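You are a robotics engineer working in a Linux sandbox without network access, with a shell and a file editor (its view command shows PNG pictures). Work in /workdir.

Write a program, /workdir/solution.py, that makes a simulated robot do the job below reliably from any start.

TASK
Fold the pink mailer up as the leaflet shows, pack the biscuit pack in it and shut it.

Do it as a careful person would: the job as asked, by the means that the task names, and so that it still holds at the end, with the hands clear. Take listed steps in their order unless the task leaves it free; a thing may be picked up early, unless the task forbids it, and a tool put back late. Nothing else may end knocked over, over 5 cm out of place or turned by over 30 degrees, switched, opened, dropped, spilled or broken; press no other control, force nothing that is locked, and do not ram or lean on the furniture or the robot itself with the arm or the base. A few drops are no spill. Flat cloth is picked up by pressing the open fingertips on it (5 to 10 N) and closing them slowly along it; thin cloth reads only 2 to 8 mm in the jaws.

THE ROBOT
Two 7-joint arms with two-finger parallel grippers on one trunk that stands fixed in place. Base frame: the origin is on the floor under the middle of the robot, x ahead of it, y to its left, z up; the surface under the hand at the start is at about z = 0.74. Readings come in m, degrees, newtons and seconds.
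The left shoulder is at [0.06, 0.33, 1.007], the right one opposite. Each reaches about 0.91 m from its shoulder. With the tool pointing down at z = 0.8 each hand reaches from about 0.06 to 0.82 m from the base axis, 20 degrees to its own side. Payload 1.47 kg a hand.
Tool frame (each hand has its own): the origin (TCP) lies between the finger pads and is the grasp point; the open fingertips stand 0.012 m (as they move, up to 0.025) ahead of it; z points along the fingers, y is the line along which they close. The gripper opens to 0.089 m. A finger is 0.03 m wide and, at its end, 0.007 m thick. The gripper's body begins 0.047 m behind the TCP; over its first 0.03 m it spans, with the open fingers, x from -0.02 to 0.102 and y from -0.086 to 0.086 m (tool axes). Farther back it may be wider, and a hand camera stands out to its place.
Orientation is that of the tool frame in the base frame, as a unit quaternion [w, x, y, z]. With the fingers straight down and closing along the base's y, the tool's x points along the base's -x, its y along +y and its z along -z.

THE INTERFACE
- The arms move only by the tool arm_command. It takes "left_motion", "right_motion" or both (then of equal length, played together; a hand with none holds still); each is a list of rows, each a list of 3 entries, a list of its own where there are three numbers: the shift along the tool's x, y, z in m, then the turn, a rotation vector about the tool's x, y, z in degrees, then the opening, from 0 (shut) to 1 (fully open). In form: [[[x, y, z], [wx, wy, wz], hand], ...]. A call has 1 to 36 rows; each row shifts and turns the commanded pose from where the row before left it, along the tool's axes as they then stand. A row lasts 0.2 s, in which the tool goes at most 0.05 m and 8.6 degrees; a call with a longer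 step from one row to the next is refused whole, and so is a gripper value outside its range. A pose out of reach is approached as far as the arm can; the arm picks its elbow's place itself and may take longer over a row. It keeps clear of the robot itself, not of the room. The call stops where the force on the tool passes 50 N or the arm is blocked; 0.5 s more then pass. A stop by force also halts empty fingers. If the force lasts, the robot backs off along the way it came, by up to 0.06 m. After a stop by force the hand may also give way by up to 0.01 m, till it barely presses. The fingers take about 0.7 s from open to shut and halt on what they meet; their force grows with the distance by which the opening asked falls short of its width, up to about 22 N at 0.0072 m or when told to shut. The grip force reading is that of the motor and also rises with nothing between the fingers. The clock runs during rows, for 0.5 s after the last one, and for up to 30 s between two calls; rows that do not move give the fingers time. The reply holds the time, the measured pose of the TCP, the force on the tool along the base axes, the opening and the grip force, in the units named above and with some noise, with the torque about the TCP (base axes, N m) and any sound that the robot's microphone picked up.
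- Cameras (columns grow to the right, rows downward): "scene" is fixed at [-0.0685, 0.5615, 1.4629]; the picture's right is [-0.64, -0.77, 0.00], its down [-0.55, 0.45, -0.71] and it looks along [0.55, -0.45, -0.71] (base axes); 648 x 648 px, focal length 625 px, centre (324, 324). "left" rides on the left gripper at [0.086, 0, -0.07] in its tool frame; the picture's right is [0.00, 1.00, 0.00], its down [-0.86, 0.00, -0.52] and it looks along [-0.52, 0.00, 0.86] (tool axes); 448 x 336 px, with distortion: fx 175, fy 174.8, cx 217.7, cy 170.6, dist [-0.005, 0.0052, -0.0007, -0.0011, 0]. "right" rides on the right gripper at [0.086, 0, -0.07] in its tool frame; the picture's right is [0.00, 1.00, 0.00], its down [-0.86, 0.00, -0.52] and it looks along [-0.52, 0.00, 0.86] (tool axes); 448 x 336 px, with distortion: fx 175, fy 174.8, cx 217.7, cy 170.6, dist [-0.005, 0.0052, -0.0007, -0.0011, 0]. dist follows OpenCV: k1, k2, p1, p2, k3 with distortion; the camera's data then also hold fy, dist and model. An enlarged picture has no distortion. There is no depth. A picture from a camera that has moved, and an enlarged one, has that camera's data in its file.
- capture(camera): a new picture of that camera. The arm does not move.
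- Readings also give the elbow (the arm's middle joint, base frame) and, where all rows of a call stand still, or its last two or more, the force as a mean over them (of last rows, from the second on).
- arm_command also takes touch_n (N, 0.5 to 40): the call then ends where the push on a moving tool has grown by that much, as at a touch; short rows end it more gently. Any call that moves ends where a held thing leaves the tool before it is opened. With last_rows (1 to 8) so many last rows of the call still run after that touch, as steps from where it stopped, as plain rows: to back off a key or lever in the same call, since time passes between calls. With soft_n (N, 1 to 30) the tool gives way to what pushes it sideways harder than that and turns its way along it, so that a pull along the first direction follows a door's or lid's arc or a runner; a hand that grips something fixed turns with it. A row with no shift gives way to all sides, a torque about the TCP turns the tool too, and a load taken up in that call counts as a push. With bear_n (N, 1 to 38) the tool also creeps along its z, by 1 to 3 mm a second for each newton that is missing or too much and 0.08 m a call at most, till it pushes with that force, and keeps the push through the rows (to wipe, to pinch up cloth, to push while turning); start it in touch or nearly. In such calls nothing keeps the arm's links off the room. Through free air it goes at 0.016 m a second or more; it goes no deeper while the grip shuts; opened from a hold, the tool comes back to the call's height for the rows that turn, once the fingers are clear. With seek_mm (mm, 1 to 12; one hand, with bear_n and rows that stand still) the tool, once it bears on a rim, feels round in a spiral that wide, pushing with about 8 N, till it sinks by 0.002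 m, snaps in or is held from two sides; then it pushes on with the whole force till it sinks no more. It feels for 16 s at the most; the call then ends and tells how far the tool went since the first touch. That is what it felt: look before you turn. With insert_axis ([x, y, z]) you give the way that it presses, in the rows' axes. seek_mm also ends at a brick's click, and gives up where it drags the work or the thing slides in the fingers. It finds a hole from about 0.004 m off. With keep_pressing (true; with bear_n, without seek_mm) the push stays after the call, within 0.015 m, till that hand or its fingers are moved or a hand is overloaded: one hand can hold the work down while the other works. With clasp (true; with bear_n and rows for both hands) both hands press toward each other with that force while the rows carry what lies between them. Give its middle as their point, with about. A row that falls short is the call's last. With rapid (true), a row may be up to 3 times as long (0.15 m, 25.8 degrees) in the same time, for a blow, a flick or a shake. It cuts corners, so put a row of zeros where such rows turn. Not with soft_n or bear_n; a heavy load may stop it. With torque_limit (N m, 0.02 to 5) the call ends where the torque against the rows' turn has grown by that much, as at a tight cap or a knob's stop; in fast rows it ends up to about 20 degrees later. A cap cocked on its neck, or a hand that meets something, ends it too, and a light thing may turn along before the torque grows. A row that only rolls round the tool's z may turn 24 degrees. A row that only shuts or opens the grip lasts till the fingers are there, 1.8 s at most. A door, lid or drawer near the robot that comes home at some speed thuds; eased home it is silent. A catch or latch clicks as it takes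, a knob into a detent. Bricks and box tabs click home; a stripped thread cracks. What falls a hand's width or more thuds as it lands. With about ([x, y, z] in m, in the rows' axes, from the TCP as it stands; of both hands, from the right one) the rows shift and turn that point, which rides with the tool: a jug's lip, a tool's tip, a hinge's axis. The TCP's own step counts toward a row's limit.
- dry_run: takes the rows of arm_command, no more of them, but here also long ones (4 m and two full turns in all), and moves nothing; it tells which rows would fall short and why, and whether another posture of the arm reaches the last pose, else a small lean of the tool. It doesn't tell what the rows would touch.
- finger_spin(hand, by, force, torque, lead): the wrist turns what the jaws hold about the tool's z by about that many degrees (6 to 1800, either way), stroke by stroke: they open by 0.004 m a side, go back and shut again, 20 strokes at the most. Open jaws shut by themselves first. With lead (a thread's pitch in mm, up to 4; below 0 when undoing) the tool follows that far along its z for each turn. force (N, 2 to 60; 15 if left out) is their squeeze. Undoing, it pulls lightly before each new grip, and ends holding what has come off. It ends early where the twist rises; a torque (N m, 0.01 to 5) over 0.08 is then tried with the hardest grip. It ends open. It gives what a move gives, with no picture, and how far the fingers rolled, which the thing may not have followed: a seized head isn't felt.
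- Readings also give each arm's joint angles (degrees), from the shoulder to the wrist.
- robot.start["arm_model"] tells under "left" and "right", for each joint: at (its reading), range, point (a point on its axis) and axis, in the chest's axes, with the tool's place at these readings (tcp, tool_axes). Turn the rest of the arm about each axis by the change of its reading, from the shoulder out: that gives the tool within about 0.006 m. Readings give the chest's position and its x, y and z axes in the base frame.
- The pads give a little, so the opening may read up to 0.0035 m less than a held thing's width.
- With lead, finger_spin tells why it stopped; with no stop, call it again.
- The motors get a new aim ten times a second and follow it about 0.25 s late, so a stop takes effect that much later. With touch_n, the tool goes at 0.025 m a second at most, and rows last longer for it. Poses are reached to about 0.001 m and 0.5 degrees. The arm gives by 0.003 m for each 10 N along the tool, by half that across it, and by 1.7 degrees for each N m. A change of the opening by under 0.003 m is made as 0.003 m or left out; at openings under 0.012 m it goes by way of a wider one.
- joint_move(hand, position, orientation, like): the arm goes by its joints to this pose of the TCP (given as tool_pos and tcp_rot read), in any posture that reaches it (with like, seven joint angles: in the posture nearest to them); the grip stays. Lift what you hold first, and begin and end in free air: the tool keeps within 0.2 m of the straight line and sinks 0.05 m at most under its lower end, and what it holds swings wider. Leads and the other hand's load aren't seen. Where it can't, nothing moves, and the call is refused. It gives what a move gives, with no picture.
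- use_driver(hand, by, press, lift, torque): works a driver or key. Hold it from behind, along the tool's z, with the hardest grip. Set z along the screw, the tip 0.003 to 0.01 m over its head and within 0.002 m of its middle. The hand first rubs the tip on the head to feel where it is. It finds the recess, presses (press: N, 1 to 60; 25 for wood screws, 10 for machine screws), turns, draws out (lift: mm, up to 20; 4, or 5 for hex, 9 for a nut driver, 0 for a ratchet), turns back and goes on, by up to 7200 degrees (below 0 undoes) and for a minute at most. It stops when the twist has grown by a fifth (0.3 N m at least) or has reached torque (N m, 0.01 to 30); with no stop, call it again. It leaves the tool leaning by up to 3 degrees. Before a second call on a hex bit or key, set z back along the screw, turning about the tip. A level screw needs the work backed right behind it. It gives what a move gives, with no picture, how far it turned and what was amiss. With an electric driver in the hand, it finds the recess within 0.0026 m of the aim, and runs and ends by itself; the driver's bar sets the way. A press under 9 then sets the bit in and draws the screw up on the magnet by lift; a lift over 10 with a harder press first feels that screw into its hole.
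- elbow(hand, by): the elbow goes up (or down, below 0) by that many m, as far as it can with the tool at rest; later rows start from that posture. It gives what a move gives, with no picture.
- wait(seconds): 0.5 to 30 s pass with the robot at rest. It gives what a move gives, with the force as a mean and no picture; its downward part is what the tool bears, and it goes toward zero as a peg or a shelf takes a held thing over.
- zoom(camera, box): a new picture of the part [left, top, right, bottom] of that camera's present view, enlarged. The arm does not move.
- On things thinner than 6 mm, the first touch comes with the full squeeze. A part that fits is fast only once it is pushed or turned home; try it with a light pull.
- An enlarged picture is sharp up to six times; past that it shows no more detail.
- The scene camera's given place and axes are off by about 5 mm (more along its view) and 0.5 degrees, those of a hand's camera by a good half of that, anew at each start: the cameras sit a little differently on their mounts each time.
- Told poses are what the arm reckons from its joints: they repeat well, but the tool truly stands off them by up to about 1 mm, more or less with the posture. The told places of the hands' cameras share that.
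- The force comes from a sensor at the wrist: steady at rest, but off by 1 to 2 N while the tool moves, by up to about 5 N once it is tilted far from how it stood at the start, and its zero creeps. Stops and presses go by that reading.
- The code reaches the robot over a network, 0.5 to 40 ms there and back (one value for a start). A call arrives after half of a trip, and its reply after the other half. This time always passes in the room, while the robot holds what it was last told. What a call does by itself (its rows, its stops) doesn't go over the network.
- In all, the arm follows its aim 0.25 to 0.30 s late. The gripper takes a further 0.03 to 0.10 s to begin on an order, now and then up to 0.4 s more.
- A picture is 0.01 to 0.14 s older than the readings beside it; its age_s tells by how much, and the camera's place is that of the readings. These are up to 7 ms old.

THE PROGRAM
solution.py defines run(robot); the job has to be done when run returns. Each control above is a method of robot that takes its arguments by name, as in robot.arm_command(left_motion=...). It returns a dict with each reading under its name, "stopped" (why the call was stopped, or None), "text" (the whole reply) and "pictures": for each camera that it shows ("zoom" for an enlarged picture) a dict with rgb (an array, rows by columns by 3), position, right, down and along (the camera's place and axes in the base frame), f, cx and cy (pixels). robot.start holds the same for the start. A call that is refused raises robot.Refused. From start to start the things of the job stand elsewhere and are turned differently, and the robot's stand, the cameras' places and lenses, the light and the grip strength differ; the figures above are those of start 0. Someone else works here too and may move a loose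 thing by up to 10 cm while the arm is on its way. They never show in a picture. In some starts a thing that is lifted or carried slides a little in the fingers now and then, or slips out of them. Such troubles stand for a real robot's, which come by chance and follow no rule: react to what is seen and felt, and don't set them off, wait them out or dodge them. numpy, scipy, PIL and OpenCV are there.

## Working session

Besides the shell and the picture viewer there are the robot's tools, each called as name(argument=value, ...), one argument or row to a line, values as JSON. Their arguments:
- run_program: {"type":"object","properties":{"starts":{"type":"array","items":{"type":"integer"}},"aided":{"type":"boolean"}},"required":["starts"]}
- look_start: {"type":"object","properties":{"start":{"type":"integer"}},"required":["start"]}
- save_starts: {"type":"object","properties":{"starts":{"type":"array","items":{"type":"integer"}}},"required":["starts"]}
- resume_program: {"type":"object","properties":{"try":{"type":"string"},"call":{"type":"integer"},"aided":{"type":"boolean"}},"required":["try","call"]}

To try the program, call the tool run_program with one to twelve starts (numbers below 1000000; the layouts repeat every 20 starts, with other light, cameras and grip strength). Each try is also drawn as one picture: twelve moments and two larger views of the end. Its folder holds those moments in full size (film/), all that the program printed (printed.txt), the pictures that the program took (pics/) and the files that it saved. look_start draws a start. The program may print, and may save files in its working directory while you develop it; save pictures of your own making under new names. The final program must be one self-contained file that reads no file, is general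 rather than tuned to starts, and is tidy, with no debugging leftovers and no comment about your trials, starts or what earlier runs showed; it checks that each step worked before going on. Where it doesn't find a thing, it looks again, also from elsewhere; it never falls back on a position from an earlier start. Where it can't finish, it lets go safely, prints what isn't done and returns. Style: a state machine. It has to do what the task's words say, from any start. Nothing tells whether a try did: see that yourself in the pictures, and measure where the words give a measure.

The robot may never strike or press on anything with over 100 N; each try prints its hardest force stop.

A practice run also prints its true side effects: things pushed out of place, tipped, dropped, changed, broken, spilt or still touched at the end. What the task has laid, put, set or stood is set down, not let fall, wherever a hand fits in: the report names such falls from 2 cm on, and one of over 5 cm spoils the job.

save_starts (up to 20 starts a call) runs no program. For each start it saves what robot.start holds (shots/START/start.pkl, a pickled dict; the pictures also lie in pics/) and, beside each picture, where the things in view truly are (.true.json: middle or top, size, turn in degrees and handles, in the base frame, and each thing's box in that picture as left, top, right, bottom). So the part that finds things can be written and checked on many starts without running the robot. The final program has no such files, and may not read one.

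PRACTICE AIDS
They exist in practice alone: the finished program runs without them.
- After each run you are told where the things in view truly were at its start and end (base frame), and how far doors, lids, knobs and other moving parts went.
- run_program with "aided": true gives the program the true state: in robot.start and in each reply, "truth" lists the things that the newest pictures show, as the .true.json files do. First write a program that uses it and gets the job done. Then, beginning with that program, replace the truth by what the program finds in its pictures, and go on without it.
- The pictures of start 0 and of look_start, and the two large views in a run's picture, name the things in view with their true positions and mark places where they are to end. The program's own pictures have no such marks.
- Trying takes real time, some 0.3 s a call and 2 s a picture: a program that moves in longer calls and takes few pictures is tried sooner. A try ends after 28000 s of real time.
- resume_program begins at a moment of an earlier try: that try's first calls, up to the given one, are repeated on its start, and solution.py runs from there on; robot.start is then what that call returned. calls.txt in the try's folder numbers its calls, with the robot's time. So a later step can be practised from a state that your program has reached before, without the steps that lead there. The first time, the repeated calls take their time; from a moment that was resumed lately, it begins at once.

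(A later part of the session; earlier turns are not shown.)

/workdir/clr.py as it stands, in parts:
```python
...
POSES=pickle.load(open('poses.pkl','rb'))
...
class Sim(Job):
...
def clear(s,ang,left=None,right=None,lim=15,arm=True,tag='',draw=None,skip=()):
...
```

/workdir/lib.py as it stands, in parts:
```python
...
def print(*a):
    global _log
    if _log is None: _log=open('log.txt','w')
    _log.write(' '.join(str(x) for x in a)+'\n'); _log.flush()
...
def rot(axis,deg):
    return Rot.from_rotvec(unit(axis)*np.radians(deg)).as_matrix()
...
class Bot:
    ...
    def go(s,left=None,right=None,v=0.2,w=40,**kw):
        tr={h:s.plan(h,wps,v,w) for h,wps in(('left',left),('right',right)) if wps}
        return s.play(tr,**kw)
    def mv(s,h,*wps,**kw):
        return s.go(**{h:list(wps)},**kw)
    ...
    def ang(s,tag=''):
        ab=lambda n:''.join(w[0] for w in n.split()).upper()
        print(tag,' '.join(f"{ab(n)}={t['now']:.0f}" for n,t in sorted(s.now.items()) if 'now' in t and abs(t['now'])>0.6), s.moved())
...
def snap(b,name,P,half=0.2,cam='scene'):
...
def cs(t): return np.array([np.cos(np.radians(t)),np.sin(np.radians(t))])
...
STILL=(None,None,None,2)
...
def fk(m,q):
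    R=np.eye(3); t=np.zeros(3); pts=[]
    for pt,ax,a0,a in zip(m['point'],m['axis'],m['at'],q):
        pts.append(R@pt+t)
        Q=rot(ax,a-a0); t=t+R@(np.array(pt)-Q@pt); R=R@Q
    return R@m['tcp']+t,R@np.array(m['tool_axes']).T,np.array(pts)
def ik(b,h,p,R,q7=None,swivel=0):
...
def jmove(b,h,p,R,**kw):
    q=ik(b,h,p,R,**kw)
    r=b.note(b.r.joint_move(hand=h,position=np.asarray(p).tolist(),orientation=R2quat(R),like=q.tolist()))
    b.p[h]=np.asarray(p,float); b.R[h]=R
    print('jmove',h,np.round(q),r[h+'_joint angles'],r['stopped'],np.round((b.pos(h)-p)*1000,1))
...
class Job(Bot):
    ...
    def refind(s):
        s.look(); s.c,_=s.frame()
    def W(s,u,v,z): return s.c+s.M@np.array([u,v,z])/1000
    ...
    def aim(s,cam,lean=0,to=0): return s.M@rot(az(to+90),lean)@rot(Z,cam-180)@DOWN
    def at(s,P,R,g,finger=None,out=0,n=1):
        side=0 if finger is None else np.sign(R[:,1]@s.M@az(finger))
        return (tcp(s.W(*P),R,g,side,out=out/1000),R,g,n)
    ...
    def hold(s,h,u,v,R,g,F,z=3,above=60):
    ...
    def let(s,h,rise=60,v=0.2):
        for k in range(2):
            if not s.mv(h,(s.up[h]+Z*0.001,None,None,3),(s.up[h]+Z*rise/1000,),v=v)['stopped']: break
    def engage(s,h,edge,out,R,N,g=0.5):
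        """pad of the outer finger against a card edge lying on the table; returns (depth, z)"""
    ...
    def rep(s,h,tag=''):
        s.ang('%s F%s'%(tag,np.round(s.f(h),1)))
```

```bash
cd /workdir; cat e.py; cat card.py; cat clr.py; cat L; cat mont.py
```

```text
def run(robot):
    b=Job(robot); V=-30
    RL=b.aim(90,32,0); R=b.aim(90,5,180)
    jmove(b,'left',b.W(60,150,200),RL); jmove(b,'right',b.W(-100,-150,200),R)
    # page turn
    b.hold('left',72,V,RL,0,25)
    d,z=b.engage('right',(-105.2,V),180,R,9); b.look()
    def C(hinge,L,t,d,R,up=1): 
        e,zz=arc(L,0,t,t,1)[0]
        return b.at((hinge-e+d,V,z+zz+up),R,.5,180)
    for ts,dd in (((2,4,6,8),d),((11,14,17,20),d),((23,26,29,32),d),((35,38,41,44),d)):
        b.mv('right',*[C(52.5,157.7,t,dd,R) for t in ts],STILL,v=0.05); b.rep('right',ts[-1])
    b.mv('right',*[C(52.5,157.7,t,d*.7,R) for t in (38,32,26,20)],C(52.5,157.7,17,-10,R),STILL,v=0.1); b.rep('right','rel')
    b.mv('right',b.at((-135,V,100),R,.5,180))
    b.let('left',50,v=0.05); b.refind(); b.ang('let')
    # front wall
    b.hold('left',18,V,RL,0,28)
    d,z=b.engage('right',(-105.2,V),180,R,13); b.look()
    for ts,dd in (((4,8,12,16),d),((20,24,28,32),d),((38,44,50),d*.8),((57,64,72),d*.6)):
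        b.mv('right',*[C(-52.5,52.7,t,dd,b.aim(90,5+max(0,t-30)*.4,180),1) for t in ts],STILL,v=0.03); b.rep('right',ts[-1])
    snap(b,'s1',b.W(0,0,50),0.25)
    R=b.aim(90,22,180)
    b.mv('right',b.at((-62,V,38),R,.5,180),STILL,v=.05); b.rep('right','slide')
    for u in (-70,-78,-86,-100):
        b.mv('right',b.at((u,V,38),R,.5,180),STILL,v=.05); b.rep('right',u)
    R=b.aim(90,36,180)
    b.mv('right',b.at((-100,V,70),R,.5,180),b.at((-110,V,70),R,0,180),b.at((-110,V,35),R,0,180))
    def P(t,r=38): return b.at((-52.5-r*cs(t)[0]-1.5*cs(t)[1],V,1.5+r*cs(t)[1]-1.5*cs(t)[0]),R,0,0,6.5)
    b.mv('right',P(50),P(70))
    for t in (90,110,130,150,165,172,178):
        b.mv('right',P(t),STILL,v=.05); b.rep('right',t)
    snap(b,'s2',b.W(0,0,50),0.25)
    for t in (170,160,145,130,115,100,85):
        b.mv('right',P(t),STILL,v=.05); b.rep('right',t)
    b.mv('right',b.at((-100,V,70),R,0))
    b.let('left'); b.refind(); b.ang('end')
import numpy as np
from lib import rot,X,Y,Z
def _mirror(p,su,sv): return [(su*u,sv*v) for u,v in p]
def _panels():
    P={'base':(None,None,None,[(-52.5,-93.2),(52.5,-93.2),(52.5,93.2),(-52.5,93.2)])}
    notch=[(-105.2+11*np.sin(a),11*np.cos(a)) for a in np.linspace(0,np.pi,7)]
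    P['front']=('base',(-52.5,0),Y,[(-52.5,-90),(-52.5,90),(-105.2,90)]+notch+[(-105.2,-90)])
    P['back']=('base',(52.5,0),-Y,[(52.5,-90),(105.6,-90),(105.6,90),(52.5,90)])
    P['lid']=('back',(105.6,0),-Y,[(105.6,-82),(207.2,-82),(207.2,82),(105.6,82)])
    corner=[(231+22*np.sin(a),55+22*np.cos(a)) for a in np.linspace(0,np.pi/2,5)]
    P['tuck']=('lid',(207.2,0),-Y,[(207.2,77)]+corner+_mirror(corner[::-1],1,-1)+[(207.2,-77)])
    ear=[(55.5,90),(55.5,133),(59.5,137.4),(87,137.4),(101.3,112.6),(102.7,90)]
    wing=[(108,82),(109.2,89),(112.5,96.3),(118,103),(127.3,111),(150.5,125.2),(184.2,125.2),(199.6,82)]
    for s,n in((1,'L'),(-1,'R')):
        P['fear'+n]=('front',(0,90*s),s*X,_mirror(ear,-1,s))
        P['bear'+n]=('back',(0,90*s),s*X,_mirror(ear,1,s))
        P['wing'+n]=('lid',(0,82*s),s*X,_mirror(wing,1,s))
        P['outer'+n]=('base',(0,93.2*s),s*X,_mirror([(-53.7,93.2),(53.7,93.2),(53.7,146.4),(-53.7,146.4)],1,s))
        P['top'+n]=('outer'+n,(0,146.4*s),s*X,_mirror([(-49.7,146.4),(49.7,146.4),(49.7,153.1),(-49.7,153.1)],1,s))
        half=[(49.5,153.1),(46.5,202.5),(37,202.5),(37,205.8),(17,205.8),(17,202.5)]
        P['inner'+n]=('top'+n,(0,153.1*s),s*X,_mirror(half+_mirror(half[::-1],-1,1),1,s))
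    return P
PANELS=_panels()
def place(ang):
    T={}
    for n,(par,pt,ax,poly) in PANELS.items():
        if par is None: T[n]=(np.eye(3),np.zeros(3)); continue
        R,t=T[par]; Q=rot(ax,ang.get(n,0)); p=np.array([*pt,1.5])
        T[n]=(R@Q,t+R@(p-Q@p))
    return T
import numpy as np,cv2,pickle,builtins
from lib import *
from card import PANELS,place
print=builtins.print
from scipy.spatial import cKDTree
POSES=pickle.load(open('poses.pkl','rb'))
def boxpts(lo,hi,step=4):
    ax=[np.linspace(a,b,max(2,int((b-a)/step)+1)) for a,b in zip(lo,hi)]
    G=np.stack(np.meshgrid(*ax,indexing='ij'),-1).reshape(-1,3)
    return G[(np.isclose(G,lo)|np.isclose(G,hi)).any(1)]
def bar(a,b,hx,r):
    a,b=np.array(a,float),np.array(b,float); n=int(np.linalg.norm(b-a)/3)+2; o=[]
    for t in np.linspace(0,1,n):
        c=a+(b-a)*t
        for k in np.linspace(0,2*np.pi,8,endpoint=False):
            for x in np.linspace(-hx,hx,4): o.append([x,c[0]+r*np.cos(k),c[1]+r*np.sin(k)])
    return np.array(o)
from functools import lru_cache
@lru_cache(None)
def gripper(g):
    w=44.4*g; tz=tipz(g)*1000; P={}
    f=np.vstack([boxpts((-15,w,tz-40),(15,w+6.5,tz),2),boxpts((-8,w+6.5,tz-42),(8,w+13,tz-8),3)])
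    j=(w+10,tz-46); k=(46+34*g,-41-24*g)
    kn=np.vstack([bar(j,(20,-66),14,6),bar(j,(j[0]+15+2*g,j[1]-15),8,6),bar((j[0]+15+2*g,j[1]-15),k,7,6),bar(k,(35,-70-10*g),7,6)])
    m=np.array([1,-1,1])
    P['finger']=np.vstack([f,f*m]); P['knuckle']=np.vstack([kn,kn*m])
    b=[]
    for z in np.arange(-46,-151,-4):
        hx=23+(-46-z)*.135; hy=50-max(0,-90-z)*.12
        b.append(boxpts((-hx,-hy,z),(hx,hy,z+.01),4 if z==-46 else 5))
        if z!=-46: b[-1]=b[-1][(np.abs(b[-1][:,0])>hx-.1)|(np.abs(b[-1][:,1])>hy-.1)]
    b=np.vstack(b); P['body']=b[(np.abs(b[:,0])/(24+(-46-b[:,2])*.135))**6+(np.abs(b[:,1])/51)**6<1.55]
    P['box']=boxpts((-56,-16,-118),(-32,16,-80))
    P['cam']=np.vstack([boxpts((-12,-12,-12),(12,12,12))@rot(Y,-31).T+[93,0,-83],boxpts((0,-7,-4),(60,7,4))@rot(Y,-32).T+[36,0,-122]])
    P['ring']=np.vstack([[[38*np.cos(a),38*np.sin(a),z] for a in np.linspace(0,6.28,50) for z in range(-180,-149,5)],boxpts((-10,38,-172),(10,52,-152))])
    return P
class Sim(Job):
    def __init__(s,start=19):
        st=pickle.load(open(f'shots/{start}/start.pkl','rb')); s.model=st['arm_model']; s.chest=np.array(st['chest position'])
        x,y,h=POSES[start][:3]; s.c=np.array([x,y,.74]); s.M=rot(Z,np.degrees(h)); s.q={}
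    def hand(s,h,wp,arm=True):
        p,R,g=wp[:3]; out={n:(q/1000@R.T+p-s.c)@s.M*1000 for n,q in gripper(round(g,2)).items()}
        caps=[]
        if arm:
            q=ik(s,h,p,R); s.q[h]=q; m=s.model[h]; P,Q,pts=fk(m,q); pts=pts+s.chest
            err=np.linalg.norm(P+s.chest-p)*1000
            if err>1: print('  IK err',h,round(err,1))
            Rr=np.eye(3)
            for ax,a0,a in list(zip(m['axis'],m['at'],q))[:4]: Rr=Rr@rot(ax,a-a0)
            a5=Rr@np.array(m['axis'][4]); e2=pts[4]-a5*((pts[4]-pts[3])@a5)
            fl=p-R[:,2]*.18
            for a,b_,r in((pts[1],pts[3],60),(pts[3],e2,55),(e2,pts[4]+(e2-pts[4])*.45,52),(e2,pts[4],45),(pts[4],fl-R[:,2]*.05,42),(fl-R[:,2]*.03,fl-R[:,2]*.105,42)):
                caps.append((s.U(a),s.U(b_),r))
        return out,caps
def cardpts(ang,step=2.5):
    T=place(ang); out={}
    for n,(_,_,_,poly) in PANELS.items():
        poly=np.array(poly,np.float32); lo,hi=poly.min(0),poly.max(0)
        if n not in _cp:
            G=np.stack(np.meshgrid(*[np.linspace(a,b,int((b-a)/step)+2) for a,b in zip(lo,hi)]),-1).reshape(-1,2)
            _cp[n]=np.array([[*g,1.5] for g in G if cv2.pointPolygonTest(poly,(float(g[0]),float(g[1])),True)>-.1])
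        out[n]=_cp[n]@T[n][0].T+T[n][1]
    return out
_cp={}
def segd(P,a,b):
    d=b-a; t=np.clip((P-a)@d/(d@d),0,1); return np.linalg.norm(P-a-t[:,None]*d,axis=1)
def clear(s,ang,left=None,right=None,lim=15,arm=True,tag='',draw=None,skip=()):
    H={h:s.hand(h,wp,arm) for h,wp in(('left',left),('right',right)) if wp is not None}
    C=cardpts(ang); trees={n:cKDTree(p) for n,p in C.items()}; o=[]
    for h,(G,caps) in H.items():
        for n,p in G.items():
            if n!='finger' and p[:,2].min()<lim: o.append((p[:,2].min(),h[0]+'.'+n,'table'))
            if p[:,0].max()>300: o.append((320-(p[:,0]-p[:,2]*.3).max(),h[0]+'.'+n,'leaflet'))
            for c,t in trees.items():
                d=t.query(p,distance_upper_bound=lim+2)[0].min()-1.5
                if d<lim: o.append((d,h[0]+'.'+n,c))
        for k,(a,b,r) in enumerate(caps):
            for c,p in C.items(): o.append((segd(p,a,b).min()-r,h[0]+'.arm%d'%k,c))
            if k>1: o.append((min(a[2],b[2])-r,h[0]+'.arm%d'%k,'table'))
    if len(H)==2:
        (A,ca),(B,cb)=H['left'],H['right']
        for n,p in A.items():
            t=cKDTree(p)
            for m,q in B.items(): o.append((t.query(q,distance_upper_bound=40)[0].min(),'l.'+n,'r.'+m))
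        for k,(a,b,r) in enumerate(ca):
            for m,q in B.items(): o.append((segd(q,a,b).min()-r-10,'l.arm%d'%k,'r.'+m))
            for j,(c,d,r2) in enumerate(cb): o.append((segd(c+np.linspace(0,1,30)[:,None]*(d-c),a,b).min()-r-r2-10,'l.arm%d'%k,'r.arm%d'%j))
        for k,(a,b,r) in enumerate(cb):
            for m,q in A.items(): o.append((segd(q,a,b).min()-r-10,'l.'+m,'r.arm%d'%k))
    o=sorted(x for x in o if x[0]<lim and not any(k in x[1]+'/'+x[2] for k in skip))
    print(tag,' '.join(f'{a}/{b}={d:.0f}' for d,a,b in o),*([{h[0]:np.round(s.q[h]).astype(int).tolist() for h in H}] if arm else []))
    if draw is not None:
        ims=[]
        for V in (np.array([[1,0,0],[0,0,-1],[0,1,0]]),np.array([[0,-1,0],[0,0,-1],[1,0,0]]),np.array([[0,-1,0],[-1,0,0],[0,0,-1]])):
            pts=[(p,(180,130,255)) for p in C.values()]+[(p,(255,120,60) if h=='left' else (60,200,60)) for h,(G,_) in H.items() for p in G.values()]
            P=np.vstack([p for p,_ in pts])@V.T; col=np.vstack([np.tile(c,(len(p),1)) for p,c in pts])
            im=np.full((400,520,3),255,np.uint8); cy=340 if V[1,2] else 230
            for i in np.argsort(-P[:,2]):
                x,y=int(260+P[i,0]),int(cy+P[i,1])
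                if 0<=x<519 and 0<=y<399: im[y:y+2,x:x+2]=col[i]*np.clip(.75-P[i,2]/500,.3,1)
            for h,(_,caps) in H.items():
                for a,b,r in caps[2:]:
                    for e in(a,b): cv2.circle(im,(int(260+(V@e)[0]),int(cy+(V@e)[1])),r,(255,120,60) if h=='left' else (60,200,60))
            ims.append(im)
        draw.append(np.hstack(ims))
#!/bin/bash
cat $(ls -d runs/* | tail -${1:-1} | head -1)/log.txt | sed -E 's/ t=[0-9.]+//; s/\[ /[/g; s/  +/ /g' | tr '\n' '|' | sed 's/|\([a-zA-Z]\)/\n\1/g'
import sys, cv2, numpy as np
def mont(files, out, cols, w=None):
    ims=[cv2.imread(f) if isinstance(f,str) else f for f in files]
    if w: ims=[cv2.resize(i,(w,int(i.shape[0]*w/i.shape[1])),interpolation=cv2.INTER_AREA if w<i.shape[1] else cv2.INTER_CUBIC) for i in ims]
    H=max(i.shape[0] for i in ims); W=max(i.shape[1] for i in ims)
    rows=(len(ims)+cols-1)//cols
    M=np.zeros((rows*H,cols*W,3),np.uint8)
    for k,i in enumerate(ims):
        M[k//cols*H:k//cols*H+i.shape[0],k%cols*W:k%cols*W+i.shape[1]]=i
    cv2.imwrite(out,M)
if __name__=='__main__':
    mont(sys.argv[4:],sys.argv[1],int(sys.argv[2]),int(sys.argv[3]) or None)
```

View /workdir/start0/pics/000_scene.png

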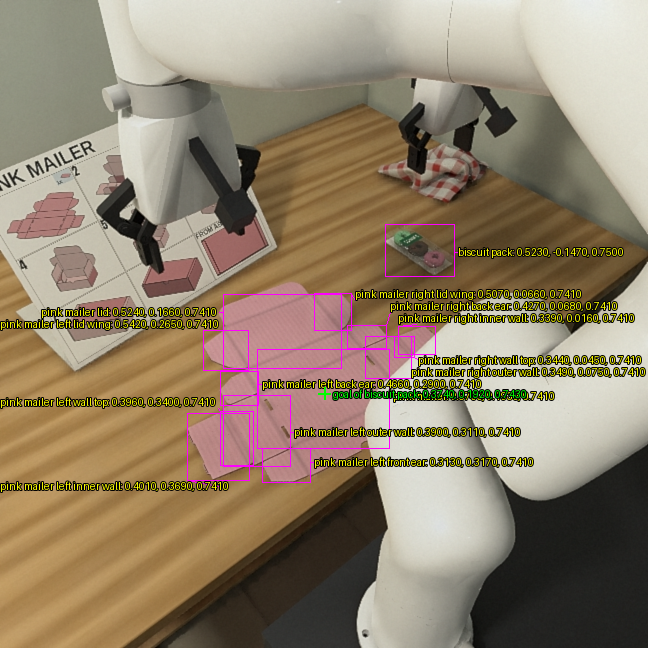

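```bash
cd /workdir; ls runs; ls runs/023*; ./L; ls v pics
```

```text
002_start16
003_start5
004_start16
005_start16
006_start16
007_start16
008_start16
009_start16
010_start16
011_start16
012_start16
013_start16
014_start16
015_start19
016_start19
017_start19
018_start19
019_start19
020_start19
021_start19
022_start19
023_start19
calls.txt
film
film.png
log.txt
pics
printed.txt
s1.png
s2.png
solution.py
jmove left [-0. 14. 0. 103. -2. 94. 86.] [0.0, 14.1, -0.1, 103.3, -2.0, 94.6, 86.5] None [0.5 -0.1 0. ]
jmove right [63. -6. -0. 128. -6. 55. -20.] [54.3, -5.8, 8.3, 128.5, -4.7, 55.2, -20.9] None [-0.1 0.3 0. ]
hold 1 [0.5 0.1 24.5]
engage z 0.6 d 9.9 [-8.9 -1.6 2.3]|8 F[-8. -0.2 0.3] BW=7 FW=3 ROW=1 ((0.386, 0.194, 0.748), -94.0, 7)|20 F[-7.4 -0.7 0.7] BW=18 FW=7 ROW=2 ((0.388, 0.194, 0.758), -94.0, 18)|32 F[-5.7 0.2 1.6] BW=30 FW=7 ROW=3 ((0.393, 0.194, 0.768), -94.0, 31)|44 F[-3.9 0.7 1.6] BW=43 FW=7 ROW=4 ((0.4, 0.193, 0.777), -94.0, 43)
rel F[-0.2 0.1 0.3] BW=16 FW=1 ROW=3 ((0.387, 0.194, 0.756), -94.0, 16)
let BW=16 FW=1 ROW=1 
hold 0 [1.1 0.8 28. ]
engage z 0.7 d 11.9 [-13.1 -2. 2.1]|16 F[-12.2 0. -1.6] BW=14 FW=16 ((0.385, 0.194, 0.741), -94.0, 0)|32 F[-10.6 -1.5 1.5] BW=14 FW=34 |50 F[-0.2 0.4 0.1] BW=14 FW=18 |72 F[-0.6 0.5 -0.1] BW=14 FW=18 
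slide F[-0.4 0.5 0.2] BW=14 FW=18 |-70 F[-0.4 0.6 0. ] BW=14 FW=18 |-78 F[-0.3 0.6 0. ] BW=14 FW=18 |-86 F[-0.4 0.6 -0.1] BW=14 FW=18 |-100 F[-0.3 0.6 0. ] BW=14 FW=18 |90 F[-0.6 0.8 0.2] BW=14 FW=18 |110 F[-0.7 0.8 0.1] BW=14 FW=18 |130 F[-0.7 0.9 0. ] BW=14 FW=18 |150 F[-0.5 0.6 0.1] BW=14 FW=18 |165 F[-0.5 0.7 0. ] BW=14 FW=18 |172 F[-0.5 0.7 -0.1] BW=14 FW=18 |178 F[-0.8 0.7 0. ] BW=14 FW=18 |170 F[-0.6 0.9 0. ] BW=14 FW=18 |160 F[-0.7 0.8 0. ] BW=14 FW=18 |145 F[-0.6 0.8 0. ] BW=14 FW=18 |130 F[-0.6 0.8 0. ] BW=14 FW=18 |115 F[-0.5 0.8 0. ] BW=14 FW=18 |100 F[-0.7 0.8 0. ] BW=14 FW=18 |85 F[-0.7 0.8 0.1] BW=14 FW=18 
end BW=14 FW=18 ((0.385, 0.195, 0.741), -94.0, 0)|pics:

v:
a.png
```

```bash
cd /workdir; cat >> lib.py <<'EOF'
def _mirror(p,su,sv): return [(su*u,sv*v) for u,v in p]
def _panels():
    P={'base':(None,None,None,[(-52.5,-93.2),(52.5,-93.2),(52.5,93.2),(-52.5,93.2)])}
    notch=[(-105.2+11*np.sin(a),11*np.cos(a)) for a in np.linspace(0,np.pi,7)]
    P['front']=('base',(-52.5,0),Y,[(-52.5,-90),(-52.5,90),(-105.2,90)]+notch+[(-105.2,-90)])
    P['back']=('base',(52.5,0),-Y,[(52.5,-90),(105.6,-90),(105.6,90),(52.5,90)])
    P['lid']=('back',(105.6,0),-Y,[(105.6,-82),(207.2,-82),(207.2,82),(105.6,82)])
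    corner=[(231+22*np.sin(a),55+22*np.cos(a)) for a in np.linspace(0,np.pi/2,5)]
    P['tuck']=('lid',(207.2,0),-Y,[(207.2,77)]+corner+_mirror(corner[::-1],1,-1)+[(207.2,-77)])
    ear=[(55.5,90),(55.5,133),(59.5,137.4),(87,137.4),(101.3,112.6),(102.7,90)]
    wing=[(108,82),(109.2,89),(112.5,96.3),(118,103),(127.3,111),(150.5,125.2),(184.2,125.2),(199.6,82)]
    for s,n in((1,'L'),(-1,'R')):
        P['fear'+n]=('front',(0,90*s),s*X,_mirror(ear,-1,s))
        P['bear'+n]=('back',(0,90*s),s*X,_mirror(ear,1,s))
        P['wing'+n]=('lid',(0,82*s),s*X,_mirror(wing,1,s))
        P['outer'+n]=('base',(0,93.2*s),s*X,_mirror([(-53.7,93.2),(53.7,93.2),(53.7,146.4),(-53.7,146.4)],1,s))
        P['top'+n]=('outer'+n,(0,146.4*s),s*X,_mirror([(-49.7,146.4),(49.7,146.4),(49.7,153.1),(-49.7,153.1)],1,s))
        half=[(49.5,153.1),(46.5,202.5),(37,202.5),(37,205.8),(17,205.8),(17,202.5)]
        P['inner'+n]=('top'+n,(0,153.1*s),s*X,_mirror(half+_mirror(half[::-1],-1,1),1,s))
    return P
PANELS=_panels()
def place(ang):
    T={}
    for n,(par,pt,ax,poly) in PANELS.items():
        if par is None: T[n]=(np.eye(3),np.zeros(3)); continue
        R,t=T[par]; Q=rot(ax,ang.get(n,0)); p=np.array([*pt,1.5])
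        T[n]=(R@Q,t+R@(p-Q@p))
    return T
def on(panel,P,**ang):
    R,t=place(ang)[panel]; return R@P+t
GIVE=np.array([.9,.9,.45])
EOF
echo "from lib import PANELS,place" > card.py
cat > t.py <<'EOF'
from clr import *
b=Sim(19); D=[]
RH=b.aim(0,40,90)
for cam in (0,180):
  RH=b.aim(cam,40,90)
  H=b.at((-10,139,5),RH,0)
  print('cam',cam)
  for t,r,lean in ((16,200,0),(45,200,0),(90,185,0),(135,185,10),(140,110,20),(145,42,25),(172,42,25)):
    R=b.aim(-90,lean,0); A=dict(front=87,back=t,lid=0 if t<153 else -33)
    P=on('back',(52.5+r,40,0),**A)-(Z*15 if r==200 else 0)
    clear(b,A,H,b.at(P,R,.4 if t<100 else 0,0,0 if t<100 else 0),lim=20,tag=str(t),draw=D if cam==0 and t in(16,135,172) else None)
cv2.imwrite('v/a.png',np.vstack(D))
EOF
python t.py
```

```text
cam 0
  IK err right 34.1
16 r.finger/tuck=-1 l.finger/outerL=-1 l.finger/topL=-0 l.finger/innerL=0 r.finger/lid=0 l.knuckle/innerL=18 l.knuckle/table=19 {'l': [-23, 13, 0, 143, 45, 54, -64], 'r': [45, 77, 0, 23, 0, 75, 138]}
  IK err right 20.8
45 l.finger/outerL=-1 r.finger/tuck=-1 l.finger/topL=-0 l.finger/innerL=0 r.finger/lid=15 l.knuckle/innerL=18 l.knuckle/table=19 {'l': [-23, 13, 0, 143, 45, 54, -64], 'r': [48, 69, 0, 23, 0, 85, 141]}
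90 l.finger/outerL=-1 l.finger/topL=-0 r.finger/tuck=0 l.finger/innerL=0 l.knuckle/innerL=18 l.knuckle/table=19 {'l': [-23, 13, 0, 143, 45, 54, -64], 'r': [59, 44, -3, 55, 2, 80, 150]}
135 r.finger/tuck=-1 l.finger/outerL=-1 l.finger/topL=-0 l.finger/innerL=0 l.knuckle/wingL=15 l.knuckle/innerL=18 l.knuckle/table=19 l.body/wingL=20 {'l': [-23, 13, 0, 143, 45, 54, -64], 'r': [66, 37, -4, 76, 12, 71, 151]}
140 l.finger/outerL=-1 r.finger/lid=-1 l.finger/topL=-0 l.finger/innerL=0 l.knuckle/innerL=18 l.knuckle/table=19 {'l': [-23, 13, 0, 143, 45, 54, -64], 'r': [60, 52, -7, 61, 23, 79, 142]}
145 r.finger/back=-1 l.finger/outerL=-1 l.finger/topL=-0 l.finger/innerL=0 r.finger/lid=3 l.knuckle/innerL=18 l.finger/bearL=19 l.knuckle/table=19 {'l': [-23, 13, 0, 143, 45, 54, -64], 'r': [50, 76, 0, 26, 20, 93, 142]}
172 r.finger/back=-1 l.finger/outerL=-1 l.finger/topL=-0 l.finger/innerL=0 r.finger/base=3 r.finger/lid=4 l.finger/bearL=9 l.knuckle/innerL=18 l.knuckle/table=19 l.finger/wingL=20 {'l': [-23, 13, 0, 143, 45, 54, -64], 'r': [51, 71, 0, 37, 20, 87, 141]}
cam 180
  IK err right 34.1
16 r.finger/tuck=-1 l.finger/outerL=-1 l.finger/topL=-0 l.finger/innerL=0 r.finger/lid=0 l.knuckle/innerL=18 l.knuckle/table=19 {'l': [-23, 13, 0, 143, 45, 54, 116], 'r': [45, 77, 0, 23, 0, 75, 138]}
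  IK err right 20.8
45 l.finger/outerL=-1 r.finger/tuck=-1 l.finger/topL=-0 l.finger/innerL=0 r.finger/lid=15 l.knuckle/innerL=18 l.knuckle/table=19 {'l': [-23, 13, 0, 143, 45, 54, 116], 'r': [48, 69, 0, 23, 0, 85, 141]}
90 l.finger/outerL=-1 l.finger/topL=-0 r.finger/tuck=0 l.finger/innerL=0 l.knuckle/innerL=18 l.knuckle/table=19 {'l': [-23, 13, 0, 143, 45, 54, 116], 'r': [59, 44, -3, 55, 2, 80, 150]}
135 r.finger/tuck=-1 l.finger/outerL=-1 l.finger/topL=-0 l.finger/innerL=0 l.knuckle/wingL=15 l.knuckle/innerL=18 l.knuckle/table=19 l.body/wingL=20 {'l': [-23, 13, 0, 143, 45, 54, 116], 'r': [66, 37, -4, 76, 12, 71, 151]}
140 l.finger/outerL=-1 r.finger/lid=-1 l.finger/topL=-0 l.finger/innerL=0 l.knuckle/innerL=18 l.knuckle/table=19 {'l': [-23, 13, 0, 143, 45, 54, 116], 'r': [60, 52, -7, 61, 23, 79, 142]}
145 r.finger/back=-1 l.finger/outerL=-1 l.finger/topL=-0 l.finger/innerL=0 r.finger/lid=3 l.knuckle/innerL=18 l.finger/bearL=19 l.knuckle/table=19 {'l': [-23, 13, 0, 143, 45, 54, 116], 'r': [50, 76, 0, 26, 20, 93, 142]}
172 r.finger/back=-1 l.finger/outerL=-1 l.finger/topL=-0 l.finger/innerL=0 r.finger/base=3 r.finger/lid=4 l.finger/bearL=9 l.knuckle/innerL=18 l.knuckle/table=19 l.finger/wingL=20 {'l': [-23, 13, 0, 143, 45, 54, 116], 'r': [51, 71, 0, 37, 20, 87, 141]}
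```

```bash
cd /workdir; cat >> clr.py <<'EOF'
SIMS={}
def reach(h,fn,tag='',starts=range(20),**kw):
    Q=[];E=[]
    for k in starts:
        s=SIMS.setdefault(k,None) or Sim(k); SIMS[k]=s
        p,R=fn(s)[:2]; q=ik(s,h,p,R,**kw); P,Rr,_=fk(s.model[h],q)
        Q.append(q); E.append(max(np.linalg.norm(P+s.chest-p)*1000,np.degrees(Rot.from_matrix(Rr.T@R).magnitude())))
    Q=np.array(Q); E=np.array(E)
    print(tag,h[0],'err %.0f'%E.max(),[k for k,e in zip(starts,E) if e>1],' '.join('%d..%d'%(a,b) for a,b in zip(Q.min(0),Q.max(0))))
EOF
cat > t.py <<'EOF'
from clr import *
b=Sim(19); D=[]
print(np.array(b.model['left']['range']).tolist())
print(np.round(np.array([POSES[k][:3] for k in range(20)])*[1,1,57.3],2).tolist())
for cam in (0,180): reach('right',lambda b:b.at((-10,-139,5),b.aim(cam,40,-90),0),'hold %d'%cam)
for t,r,lean in ((16,200,0),(135,185,10),(145,42,25),(172,42,25)):
    A=dict(front=87,back=t,lid=0 if t<153 else -33)
    P=on('back',(52.5+r,-40,0),**A)-(Z*15 if r==200 else 0)
    f=lambda b:b.at(P,b.aim(90,lean,0),.4 if t<100 else 0,0,0)
    reach('left',f,str(t))
    clear(b,A,f(b),b.at((-10,-139,5),b.aim(0,40,-90),0),lim=20,tag=str(t),draw=D if t in(16,135,172) else None)
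cv2.imwrite('v/a.png',np.vstack(D))
EOF
time python t.py
```

```text
[[-175.0, 175.0], [-116.0, 118.0], [-175.0, 175.0], [-3.0, 181.0], [-175.0, 175.0], [-95.0, 178.0], [-175.0, 175.0]]
[[0.37, 0.19, -9.92], [0.41, 0.17, 26.31], [0.35, 0.14, -13.19], [0.41, 0.17, -5.83], [0.39, 0.17, -3.2], [0.34, 0.16, 3.63], [0.3, 0.16, -1.31], [0.35, 0.07, 8.32], [0.31, 0.04, -3.78], [0.31, 0.11, 3.04], [0.34, 0.1, 2.61], [0.36, 0.11, 7.41], [0.32, 0.18, -11.54], [0.33, 0.21, -3.19], [0.33, 0.11, 8.89], [0.36, 0.14, -4.21], [0.39, 0.12, -10.8], [0.33, 0.13, -10.51], [0.31, 0.17, 12.0], [0.38, 0.19, -3.78]]
hold 0 r err 0 [] 25..57 0..33 0..0 111..163 57..138 20..49 -66..-41
hold 180 r err 0 [] 4..57 7..34 -2..0 111..162 -103..138 -42..49 -99..138
16 l err 0 [] 9..35 20..39 0..0 88..119 0..0 39..52 102..126
16 l.finger/tuck=-1 r.finger/outerR=-1 r.finger/topR=-0 r.finger/innerR=0 l.finger/lid=0 r.knuckle/innerR=18 r.knuckle/table=19 {'l': [19, 32, 0, 100, 0, 47, 105], 'r': [46, 19, 0, 136, 106, 25, -51]}
135 l err 0 [] 31..56 -32..-7 0..0 137..157 4..10 56..64 110..143
135 l.finger/tuck=-1 r.finger/outerR=-1 r.finger/topR=-0 r.finger/innerR=0 r.knuckle/wingR=15 r.knuckle/innerR=18 r.knuckle/table=19 r.body/wingR=20 {'l': [31, -20, 0, 148, 5, 61, 115], 'r': [46, 19, 0, 136, 106, 25, -51]}
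145 l err 0 [] 17..42 10..26 0..0 112..136 7..20 54..65 100..120
145 l.finger/back=-1 r.finger/outerR=-1 r.finger/topR=-0 r.finger/innerR=0 l.finger/lid=3 r.knuckle/innerR=18 r.finger/bearR=19 r.knuckle/table=19 {'l': [23, 20, 0, 122, 9, 62, 103], 'r': [46, 19, 0, 136, 106, 25, -51]}
172 l err 0 [] 18..43 12..27 0..0 114..137 7..21 51..62 100..119
172 l.finger/back=-1 r.finger/outerR=-1 r.finger/topR=-0 r.finger/innerR=0 l.finger/base=3 l.finger/lid=4 r.finger/bearR=9 r.knuckle/innerR=18 r.knuckle/table=19 r.finger/wingR=20 {'l': [23, 21, 0, 124, 9, 59, 103], 'r': [46, 19, 0, 136, 106, 25, -51]}
real	0m21.389s
user	0m19.803s
sys	0m0.114s
```

```bash
cd /workdir; cat > steps.py <<'EOF'
def lift(b,h,R,hinge,L,V,z,d,N,T,ts,v=0.04):
    """friction lift of the front edge about a hinge at u=hinge"""
    wps=[]
    for t in ts:
        c,s=cs(t); F=N*np.array([c,0,-s])+T*min(1,t/14)*np.array([s,0,c])
        P=np.array([hinge-L*c,V,z+L*s])+F*GIVE*[d/N/GIVE[0],1,1]
        wps.append(b.at(P,R,.5,180))
    b.mv(h,*wps,STILL,v=v)
    return P
def page_turn(b,V):
    R=b.aim(90,5,180)
    b.hold('left',72,V,b.aim(90,32,0),0,25)
    d,z=b.engage('right',(-105.2,V),180,R,9)
    P=lift(b,'right',R,52.5,157.7,V,z,d,8,1.6,np.arange(2,46,3),v=.06); b.rep('right','up')
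    P=lift(b,'right',R,52.5,157.7,V,z,d*.8,8,1.6,(38,32,26,20),v=.1)
    b.mv('right',b.at(P-[22,0,5],R,.5,180),b.at((-125,V,70),R,.5,180)); 
    b.let('left',40,v=0.05); b.refind(); b.ang('let')
def front_wall(b,V):
    R=b.aim(90,5,180)
    b.hold('left',18,V,b.aim(90,32,0),0,28)
    d,z=b.engage('right',(-105.2,V),180,R,13)
    for ts in (np.arange(3,31,3),(33,36,39,42),(45,48)):
        P=lift(b,'right',R,-52.5,52.7,V,z,d,13,4.7,ts,v=.03); b.rep('right',ts[-1])
    P=lift(b,'right',R,-52.5,52.7,V,z,d*.8,13,2,(40,32,24),v=.06); b.rep('right','back')
    b.mv('right',b.at((-112,V,P[2]),R,.5,180),b.at((-112,V,z+4.5),b.aim(90,25,180),.5,180),STILL); b.rep('right','rel')
    def T(t,lean=25,s=12):
        R=b.aim(90,lean,180)
        if t<90-lean: P=on('front',(-105.2,V,0),front=t)+s*np.array([cs(lean)[1],0,-cs(lean)[0]])
        else: P=on('front',(-105.2+s,V,0),front=t)
        P[2]=max(P[2],z+4.5)
        return b.at(P,R,.5,180)
    for ts in ((15,22,30),(40,50,60),(75,90),(105,),(90,),(75,),(60,),(45,)):
        b.mv('right',*[T(t) for t in ts],STILL,v=.05); b.rep('right',ts[-1])
    R=b.aim(90,36,180)
    b.mv('right',b.at((-108,V,30),b.aim(90,25,180),.5,180),b.at((-120,V,65),R,.5,180),b.at((-120,V,65),R,0,180,n=3),b.at((-110,V,28),R,0,0,6.5))
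    P=lambda t,r=40:b.at(on('front',(-52.5-r,V,0),front=t),R,0,0,6.5)
    b.mv('right',P(40),P(55),P(70),v=.1)
    for ts in ((85,100),(115,130),(145,160),(170,),(178,),(184,),(170,),(155,),(140,),(125,),(110,),(95,),(80,)):
        b.mv('right',*[P(t) for t in ts],STILL,v=.06); b.rep('right',ts[-1])
        if ts[0]==178: snap(b,'s1',b.W(0,0,50),0.25)
    b.mv('right',b.at((-90,V,80),R,0))
    b.let('left'); b.refind(); b.ang('end')
def back_wall(b,V=-40):
    R=b.aim(90); RH=b.aim(0,40,-90)
    b.go(left=[b.at((60,V,140),b.aim(90,20,0),0),b.at((262,V,130),R,.4,0)],right=[b.at((-60,-120,120),b.aim(90,20,-120),0)])
    jmove(b,'right',*b.at((-10,-150,100),RH,0)[:2])
    b.hold('right',-10,-139,RH,0,20)
    b.mv('left',b.at((262,V,35),R,.4,0))
    def T(t,r=185,lean=0,g=.4):
        if t<80: P=on('back',(253,V,0),back=t)-Z*17-X*3
        else: P=on('back',(52.5+r,V,0),back=t)
        return b.at(P,b.aim(90,lean,0),g,0)
    for ts in ((15,22,30),(40,50,60),(70,80,90,100),(110,120,130)):
        b.mv('left',*[T(t) for t in ts],STILL,v=.1); b.rep('left',ts[-1])
    snap(b,'s2',b.W(0,0,50),0.25)
    for a in ((135,160,10,.4),(140,110,20,0),(148,42,25,0),(160,42,25,0),(172,42,25,0),(180,42,25,0),(186,42,25,0)):
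        b.mv('left',T(*a),STILL,v=.1); b.rep('left',a)
    snap(b,'s3',b.W(0,0,50),0.25)
    for a in ((170,42,30,0),(155,42,40,0),(140,42,45,0),(120,42,45,0),(100,42,45,0)):
        b.mv('left',T(*a),STILL,v=.1); b.rep('left',a)
    b.mv('left',b.at((130,V,80),b.aim(90,45,0),0))
    b.let('right'); b.refind(); b.ang('end')
EOF
cat > e.py <<'EOF'
def run(robot):
    b=Job(robot); V=-30
    jmove(b,'left',b.W(60,150,200),b.aim(90,32,0)); jmove(b,'right',b.W(-100,-150,200),b.aim(90,5,180))
    page_turn(b,V); front_wall(b,V); back_wall(b)
EOF
cat > B <<'EOF'
#!/bin/bash
cat lib.py steps.py e.py > solution.py; python -m py_compile solution.py
EOF
chmod +x B; ./B
```

```text
(no output)
```

run_program(
  starts=[19],
  aided=true,
)

```text
start 19: the program ran to its end; ended at 117 s after 81 calls; force stops 1, the hardest at 50 N; side effects: none; picture: runs/024_start19/film.png
truly, at the start (base frame, m): pink mailer middle [0.385, 0.194, 0.741], turned -94.0 degrees; biscuit pack middle [0.545, -0.118, 0.75], turned 140.0 degrees; pink mailer inside top [0.389, 0.194, 0.743], turned -94.0 degrees; pink mailer left inner wall middle [0.397, 0.373, 0.741], turned to 0.0 degrees (shut 90.0, open 0.0); pink mailer left wall top middle [0.395, 0.344, 0.741], turned to 0.0 degrees (shut 90.0, open 0.0); pink mailer left back ear middle [0.47, 0.301, 0.741], turned to 0.0 degrees (shut 90.0, open 0.0); pink mailer left outer wall middle [0.393, 0.314, 0.741], turned to -0.0 degrees (shut 90.0, open 0.0); pink mailer left lid wing middle [0.548, 0.285, 0.741], turned to 0.0 degrees (shut 90.0, open 0.0); pink mailer left front ear middle [0.315, 0.312, 0.741], turned to -0.0 degrees (shut 90.0, open 0.0); pink mailer right inner wall middle [0.373,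 0.015, 0.741], turned to 0.0 degrees (shut 90.0, open 0.0); pink mailer back wall middle [0.464, 0.189, 0.741], turned to -0.0 degrees (shut 90.0, open 0.0); pink mailer right wall top middle [0.375, 0.045, 0.741], turned to 0.0 degrees (shut 90.0, open 0.0); pink mailer lid middle [0.541, 0.184, 0.741], turned to -0.0 degrees (shut 90.0, open 0.0); pink mailer right outer wall middle [0.377, 0.074, 0.741], turned to -0.0 degrees (shut 90.0, open 0.0); pink mailer right back ear middle [0.455, 0.077, 0.741], turned to 0.0 degrees (shut 90.0, open 0.0); pink mailer tuck flap middle [0.615, 0.179, 0.741], turned to -0.0 degrees (shut 90.0, open 0.0)
truly, at the end (base frame, m): pink mailer middle [0.437, 0.187, 0.742], turned -101.0 degrees; biscuit pack middle [0.545, -0.118, 0.75], turned 140.0 degrees; pink mailer inside top [0.441, 0.186, 0.743], turned -101.0 degrees; pink mailer lid middle [0.491, 0.176, 0.817], turned to 87.1 degrees (shut 90.0, open 0.0); pink mailer back wall middle [0.507, 0.173, 0.761], turned to 45.5 degrees (shut 90.0, open 0.0); pink mailer right lid wing middle [0.472, 0.077, 0.818], turned to -1.3 degrees (shut 90.0, open 0.0); pink mailer right front ear middle [0.344, 0.09, 0.757], turned to -0.0 degrees (shut 90.0, open 0.0); pink mailer tuck flap middle [0.448, 0.185, 0.875], turned to -17.3 degrees (shut 90.0, open 0.0); pink mailer right wall top middle [0.408, 0.04, 0.742], turned to 0.4 degrees (shut 90.0, open 0.0); pink mailer right inner wall middle [0.403, 0.011, 0.742], turned to 0.3 degrees (shut 90.0, open 0.0); pink mailer right outer wall middle [0.414, 0.069, 0.742], turned to -0.0 degrees (shut 90.0, open 0.0); pink mailer right back ear middle [0.484, 0.063, 0.759], turned to 0.2 degrees (shut 90.0, open 0.0); pink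 mailer left lid wing middle [0.51, 0.276, 0.818], turned to -2.5 degrees (shut 90.0, open 0.0); pink mailer left back ear middle [0.527, 0.284, 0.759], turned to 0.0 degrees (shut 90.0, open 0.0); pink mailer front wall middle [0.365, 0.201, 0.757], turned to 37.5 degrees (shut 90.0, open 0.0); pink mailer left outer wall middle [0.46, 0.305, 0.742], turned to 0.1 degrees (shut 90.0, open 0.0)
truly, parts that move: pink mailer left inner wall turns from 90 (shut) to 0 (open) degrees: 0 at the start, 0 to 0 on the way, 0 at the end; pink mailer left wall top turns from 90 (shut) to 0 (open) degrees: 0 at the start, 0 to 0 on the way, 0 at the end; pink mailer left back ear turns from 90 (shut) to 0 (open) degrees: 0 at the start, 0 to 0.1 on the way, 0 at the end; pink mailer left outer wall turns from 90 (shut) to 0 (open) degrees: -0 at the start, -0 to 0.7 on the way, 0.1 at the end; pink mailer left lid wing turns from 90 (shut) to 0 (open) degrees: 0 at the start, -15.7 to 0 on the way, -2.5 at the end; pink mailer left front ear turns from 90 (shut) to 0 (open) degrees: -0 at the start, -0 to -0 on the way, -0 at the end; pink mailer right inner wall turns from 90 (shut) to 0 (open) degrees: 0 at the start, 0 to 0.5 on the way, 0.3 at the end; pink mailer back wall turns from 90 (shut) to 0 (open) degrees: -0 at the start, -0 to 85.8 on the way, 45.5 at the end
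```

```bash
cd /workdir; ./L; d=$(ls -d runs/* | tail -1); python mont.py v/a.png 3 500 $d/s?.png
```

```text
jmove left [-0. 14. 0. 103. -2. 94. 86.] [0.5, 13.9, -0.5, 103.6, -2.1, 94.3, 86.3] None [0.2 -0.1 -0.1]
jmove right [63. -6. -0. 128. -6. 55. -20.] [58.0, -5.8, 4.7, 128.5, -5.1, 55.3, -20.4] None [-0.6 0.4 -0.1]
hold 1 [1. 0.8 24.3]
engage z 0.6 d 9.6 [-8.3 -1.5 2.2]
up F[-6.4 -1.2 3.7] BW=41 FW=7 ROW=4 ((0.399, 0.193, 0.776), -94.0, 41)
let BW=15 FW=1 ROW=1 ((0.386, 0.195, 0.755), -94.0, 15)
hold 1 [-0.4 -0.2 29.2]
engage z 0.2 d 12.0 [-13.4 -1.9 4.6]|30 F[-13.5 -2.1 1.4] BW=14 FW=28 ((0.385, 0.194, 0.741), -94.0, 0)|42 F[-12.3 -1.9 4.1] BW=14 FW=40 ((0.386, 0.195, 0.741), -94.0, 0)|48 F[-11.2 -2.7 5. ] BW=14 FW=46 
back F[-9.4 -1.5 3.7] BW=14 FW=24 
rel F[-0.3 0.5 0.2] BW=14 FW=20 |30 F[-1.9 0.8 -1.3] BW=14 FW=27 |60 F[-5. 0.9 -0.7] BW=14 FW=55 |90 F[-5. -0.7 1.6] BW=14 FW=84 |105 F[-4.2 -0.9 2.9] BW=14 FW=98 |90 F[-3.1 1.5 -0.1] BW=14 FW=85 |75 F[-2.4 1. 1. ] BW=14 FW=72 |60 F[-0.8 0.3 -0.4] BW=14 FW=59 |45 F[-0.3 0.6 0.1] BW=14 FW=49 |100 F[-0.7 0.9 0.1] BW=14 FW=49 ((0.386, 0.194, 0.741), -94.0, 0)|130 F[-0.5 0.7 0. ] BW=14 FW=49 |160 F[-0.7 0.8 0.1] BW=14 FW=49 |170 F[-0.6 0.6 0. ] BW=14 FW=49 |178 F[-0.6 0.6 0. ] BW=14 FW=49 |184 F[-0.7 0.8 0. ] BW=14 FW=49 |170 F[-0.5 0.9 0. ] BW=14 FW=49 |155 F[-0.7 0.9 0. ] BW=14 FW=49 |140 F[-0.6 0.8 0. ] BW=14 FW=49 |125 F[-0.6 0.7 0. ] BW=14 FW=49 ((0.385, 0.194, 0.741), -94.0, 0)|110 F[-0.6 0.7 -0.1] BW=14 FW=49 |95 F[-0.6 0.8 0. ] BW=14 FW=49 |80 F[-0.5 0.6 0. ] BW=14 FW=49 
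end BW=14 FW=49 ((0.385, 0.195, 0.746), -94.0, 5)
jmove right [46. 1. 0. 143. 83. 25. -25.] [58.6, 1.3, -12.8, 142.7, 83.4, 25.0, -25.1] None [-0.4 -0.3 -1.1]
hold 1 [0.1 0.1 20.6]|30 F[8.8 2.8 3.5] BW=23 FW=49 L=5 ((0.383, 0.195, 0.742), -93.0, 0)|60 F[3.3 1.5 4.2] BW=27 FW=49 L=39 TF=7 |100 F[0.8 -0.1 0.1] BW=58 FW=49 L=54 TF=5 |130 F[0.2 -0.5 0.9] BW=86 FW=49 L=56 TF=5 |(135, 160, 10, 0.4) F[0.6 0. 0.9] BW=86 FW=49 L=66 TF=4 |(140, 110, 20, 0) F[-5. 0.9 6.5] BW=28 FW=49 LLW=-4 L=138 TF=-21 ((0.383, 0.195, 0.741), -94.0, 0)
STOP stopped in row 3 (right hand): the force on the tool passed its limit at 50 N (the reading|(148, 42, 25, 0) F[1.9 0.1 -1.4] BW=60 FW=48 L=119 RLW=-1 TF=-13 ((0.416, 0.19, 0.741), -96.0, 0)|(160, 42, 25, 0) F[-3.3 0.1 5.7] BW=66 FW=36 LLW=-3 L=137 RLW=-1 TF=-28 ((0.419, 0.189, 0.741), -97.0, 0)|(172, 42, 25, 0) F[-2.5 0.8 12.3] BW=69 FW=31 LLW=-6 L=138 RLW=-1 TF=-38 |(180, 42, 25, 0) F[-6.8 3.1 27. ] BW=69 FW=31 LLW=-6 LOW=1 L=138 RLW=-2 TF=-38 |(186, 42, 25, 0) F[-10.8 4.8 38.2] BW=69 FW=31 LLW=-6 LOW=1 L=138 RLW=-2 TF=-38 |(170, 42, 30, 0) F[-4. 1.6 16.2] BW=65 FW=31 LLW=-9 LOW=1 L=140 RLW=-4 TF=-31 |(155, 42, 40, 0) F[-5.4 1.5 20.5] BW=53 FW=37 LLW=-14 LOW=1 L=142 RLW=-8 TF=-18 |(140, 42, 45, 0) F[-6.4 0.8 15.8] BW=47 FW=37 LLW=-16 LOW=1 L=143 RLW=-10 TF=-18 |(120, 42, 45, 0) F[-1.8 -0.1 3.6] BW=50 FW=38 LLW=-11 L=139 RLW=-6 TF=-18 ((0.432, 0.189, 0.741), -100.0, 0)|(100, 42, 45, 0) F[-0.9 -0.3 1. ] BW=51 FW=38 LLW=-6 L=136 RLW=-2 TF=-17 ((0.437, 0.187, 0.741), -101.0, 0)
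end BW=46 FW=38 LLW=-2 L=87 RLW=-1 TF=-17 ((0.437, 0.187, 0.742), -101.0, 0)|
```

View /workdir/v/a.png

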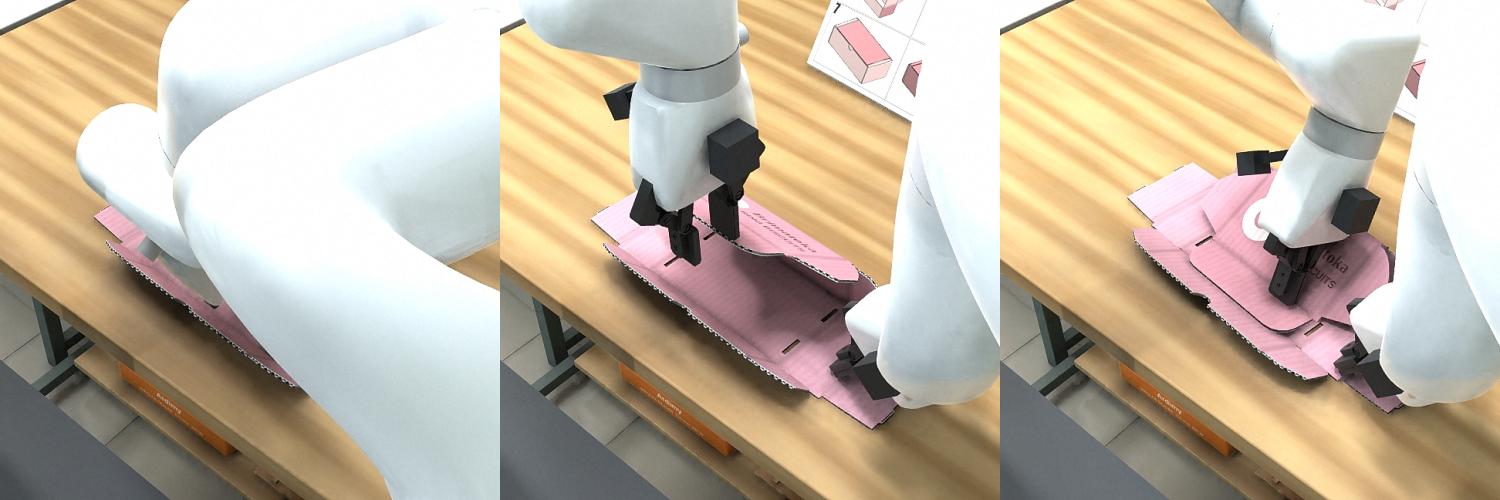

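```bash
cd /workdir; d=$(ls -d runs/* | tail -1); sed -n 30,44p $d/calls.txt | cut -c1-260; cat $d/printed.txt | head; python mont.py v/a.png 4 380 $d/film/*.png; ls $d/film
```

```text
30 52.1 s arm_command
31 53.5 s arm_command
32 54.9 s arm_command
33 56.2 s arm_command
34 57.6 s arm_command
35 59.0 s arm_command
36 60.1 s arm_command
37 61.5 s arm_command
38 62.8 s arm_command
39 64.2 s arm_command
40 65.5 s arm_command
41 66.7 s arm_command
42 67.8 s arm_command
43 67.9 s zoom
44 69.1 s arm_command
00_0s.png
01_11s.png
02_21s.png
03_32s.png
04_44s.png
05_55s.png
06_71s.png
07_80s.png
08_92s.png
09_105s.png
10_117s.png
11_117s.png
```

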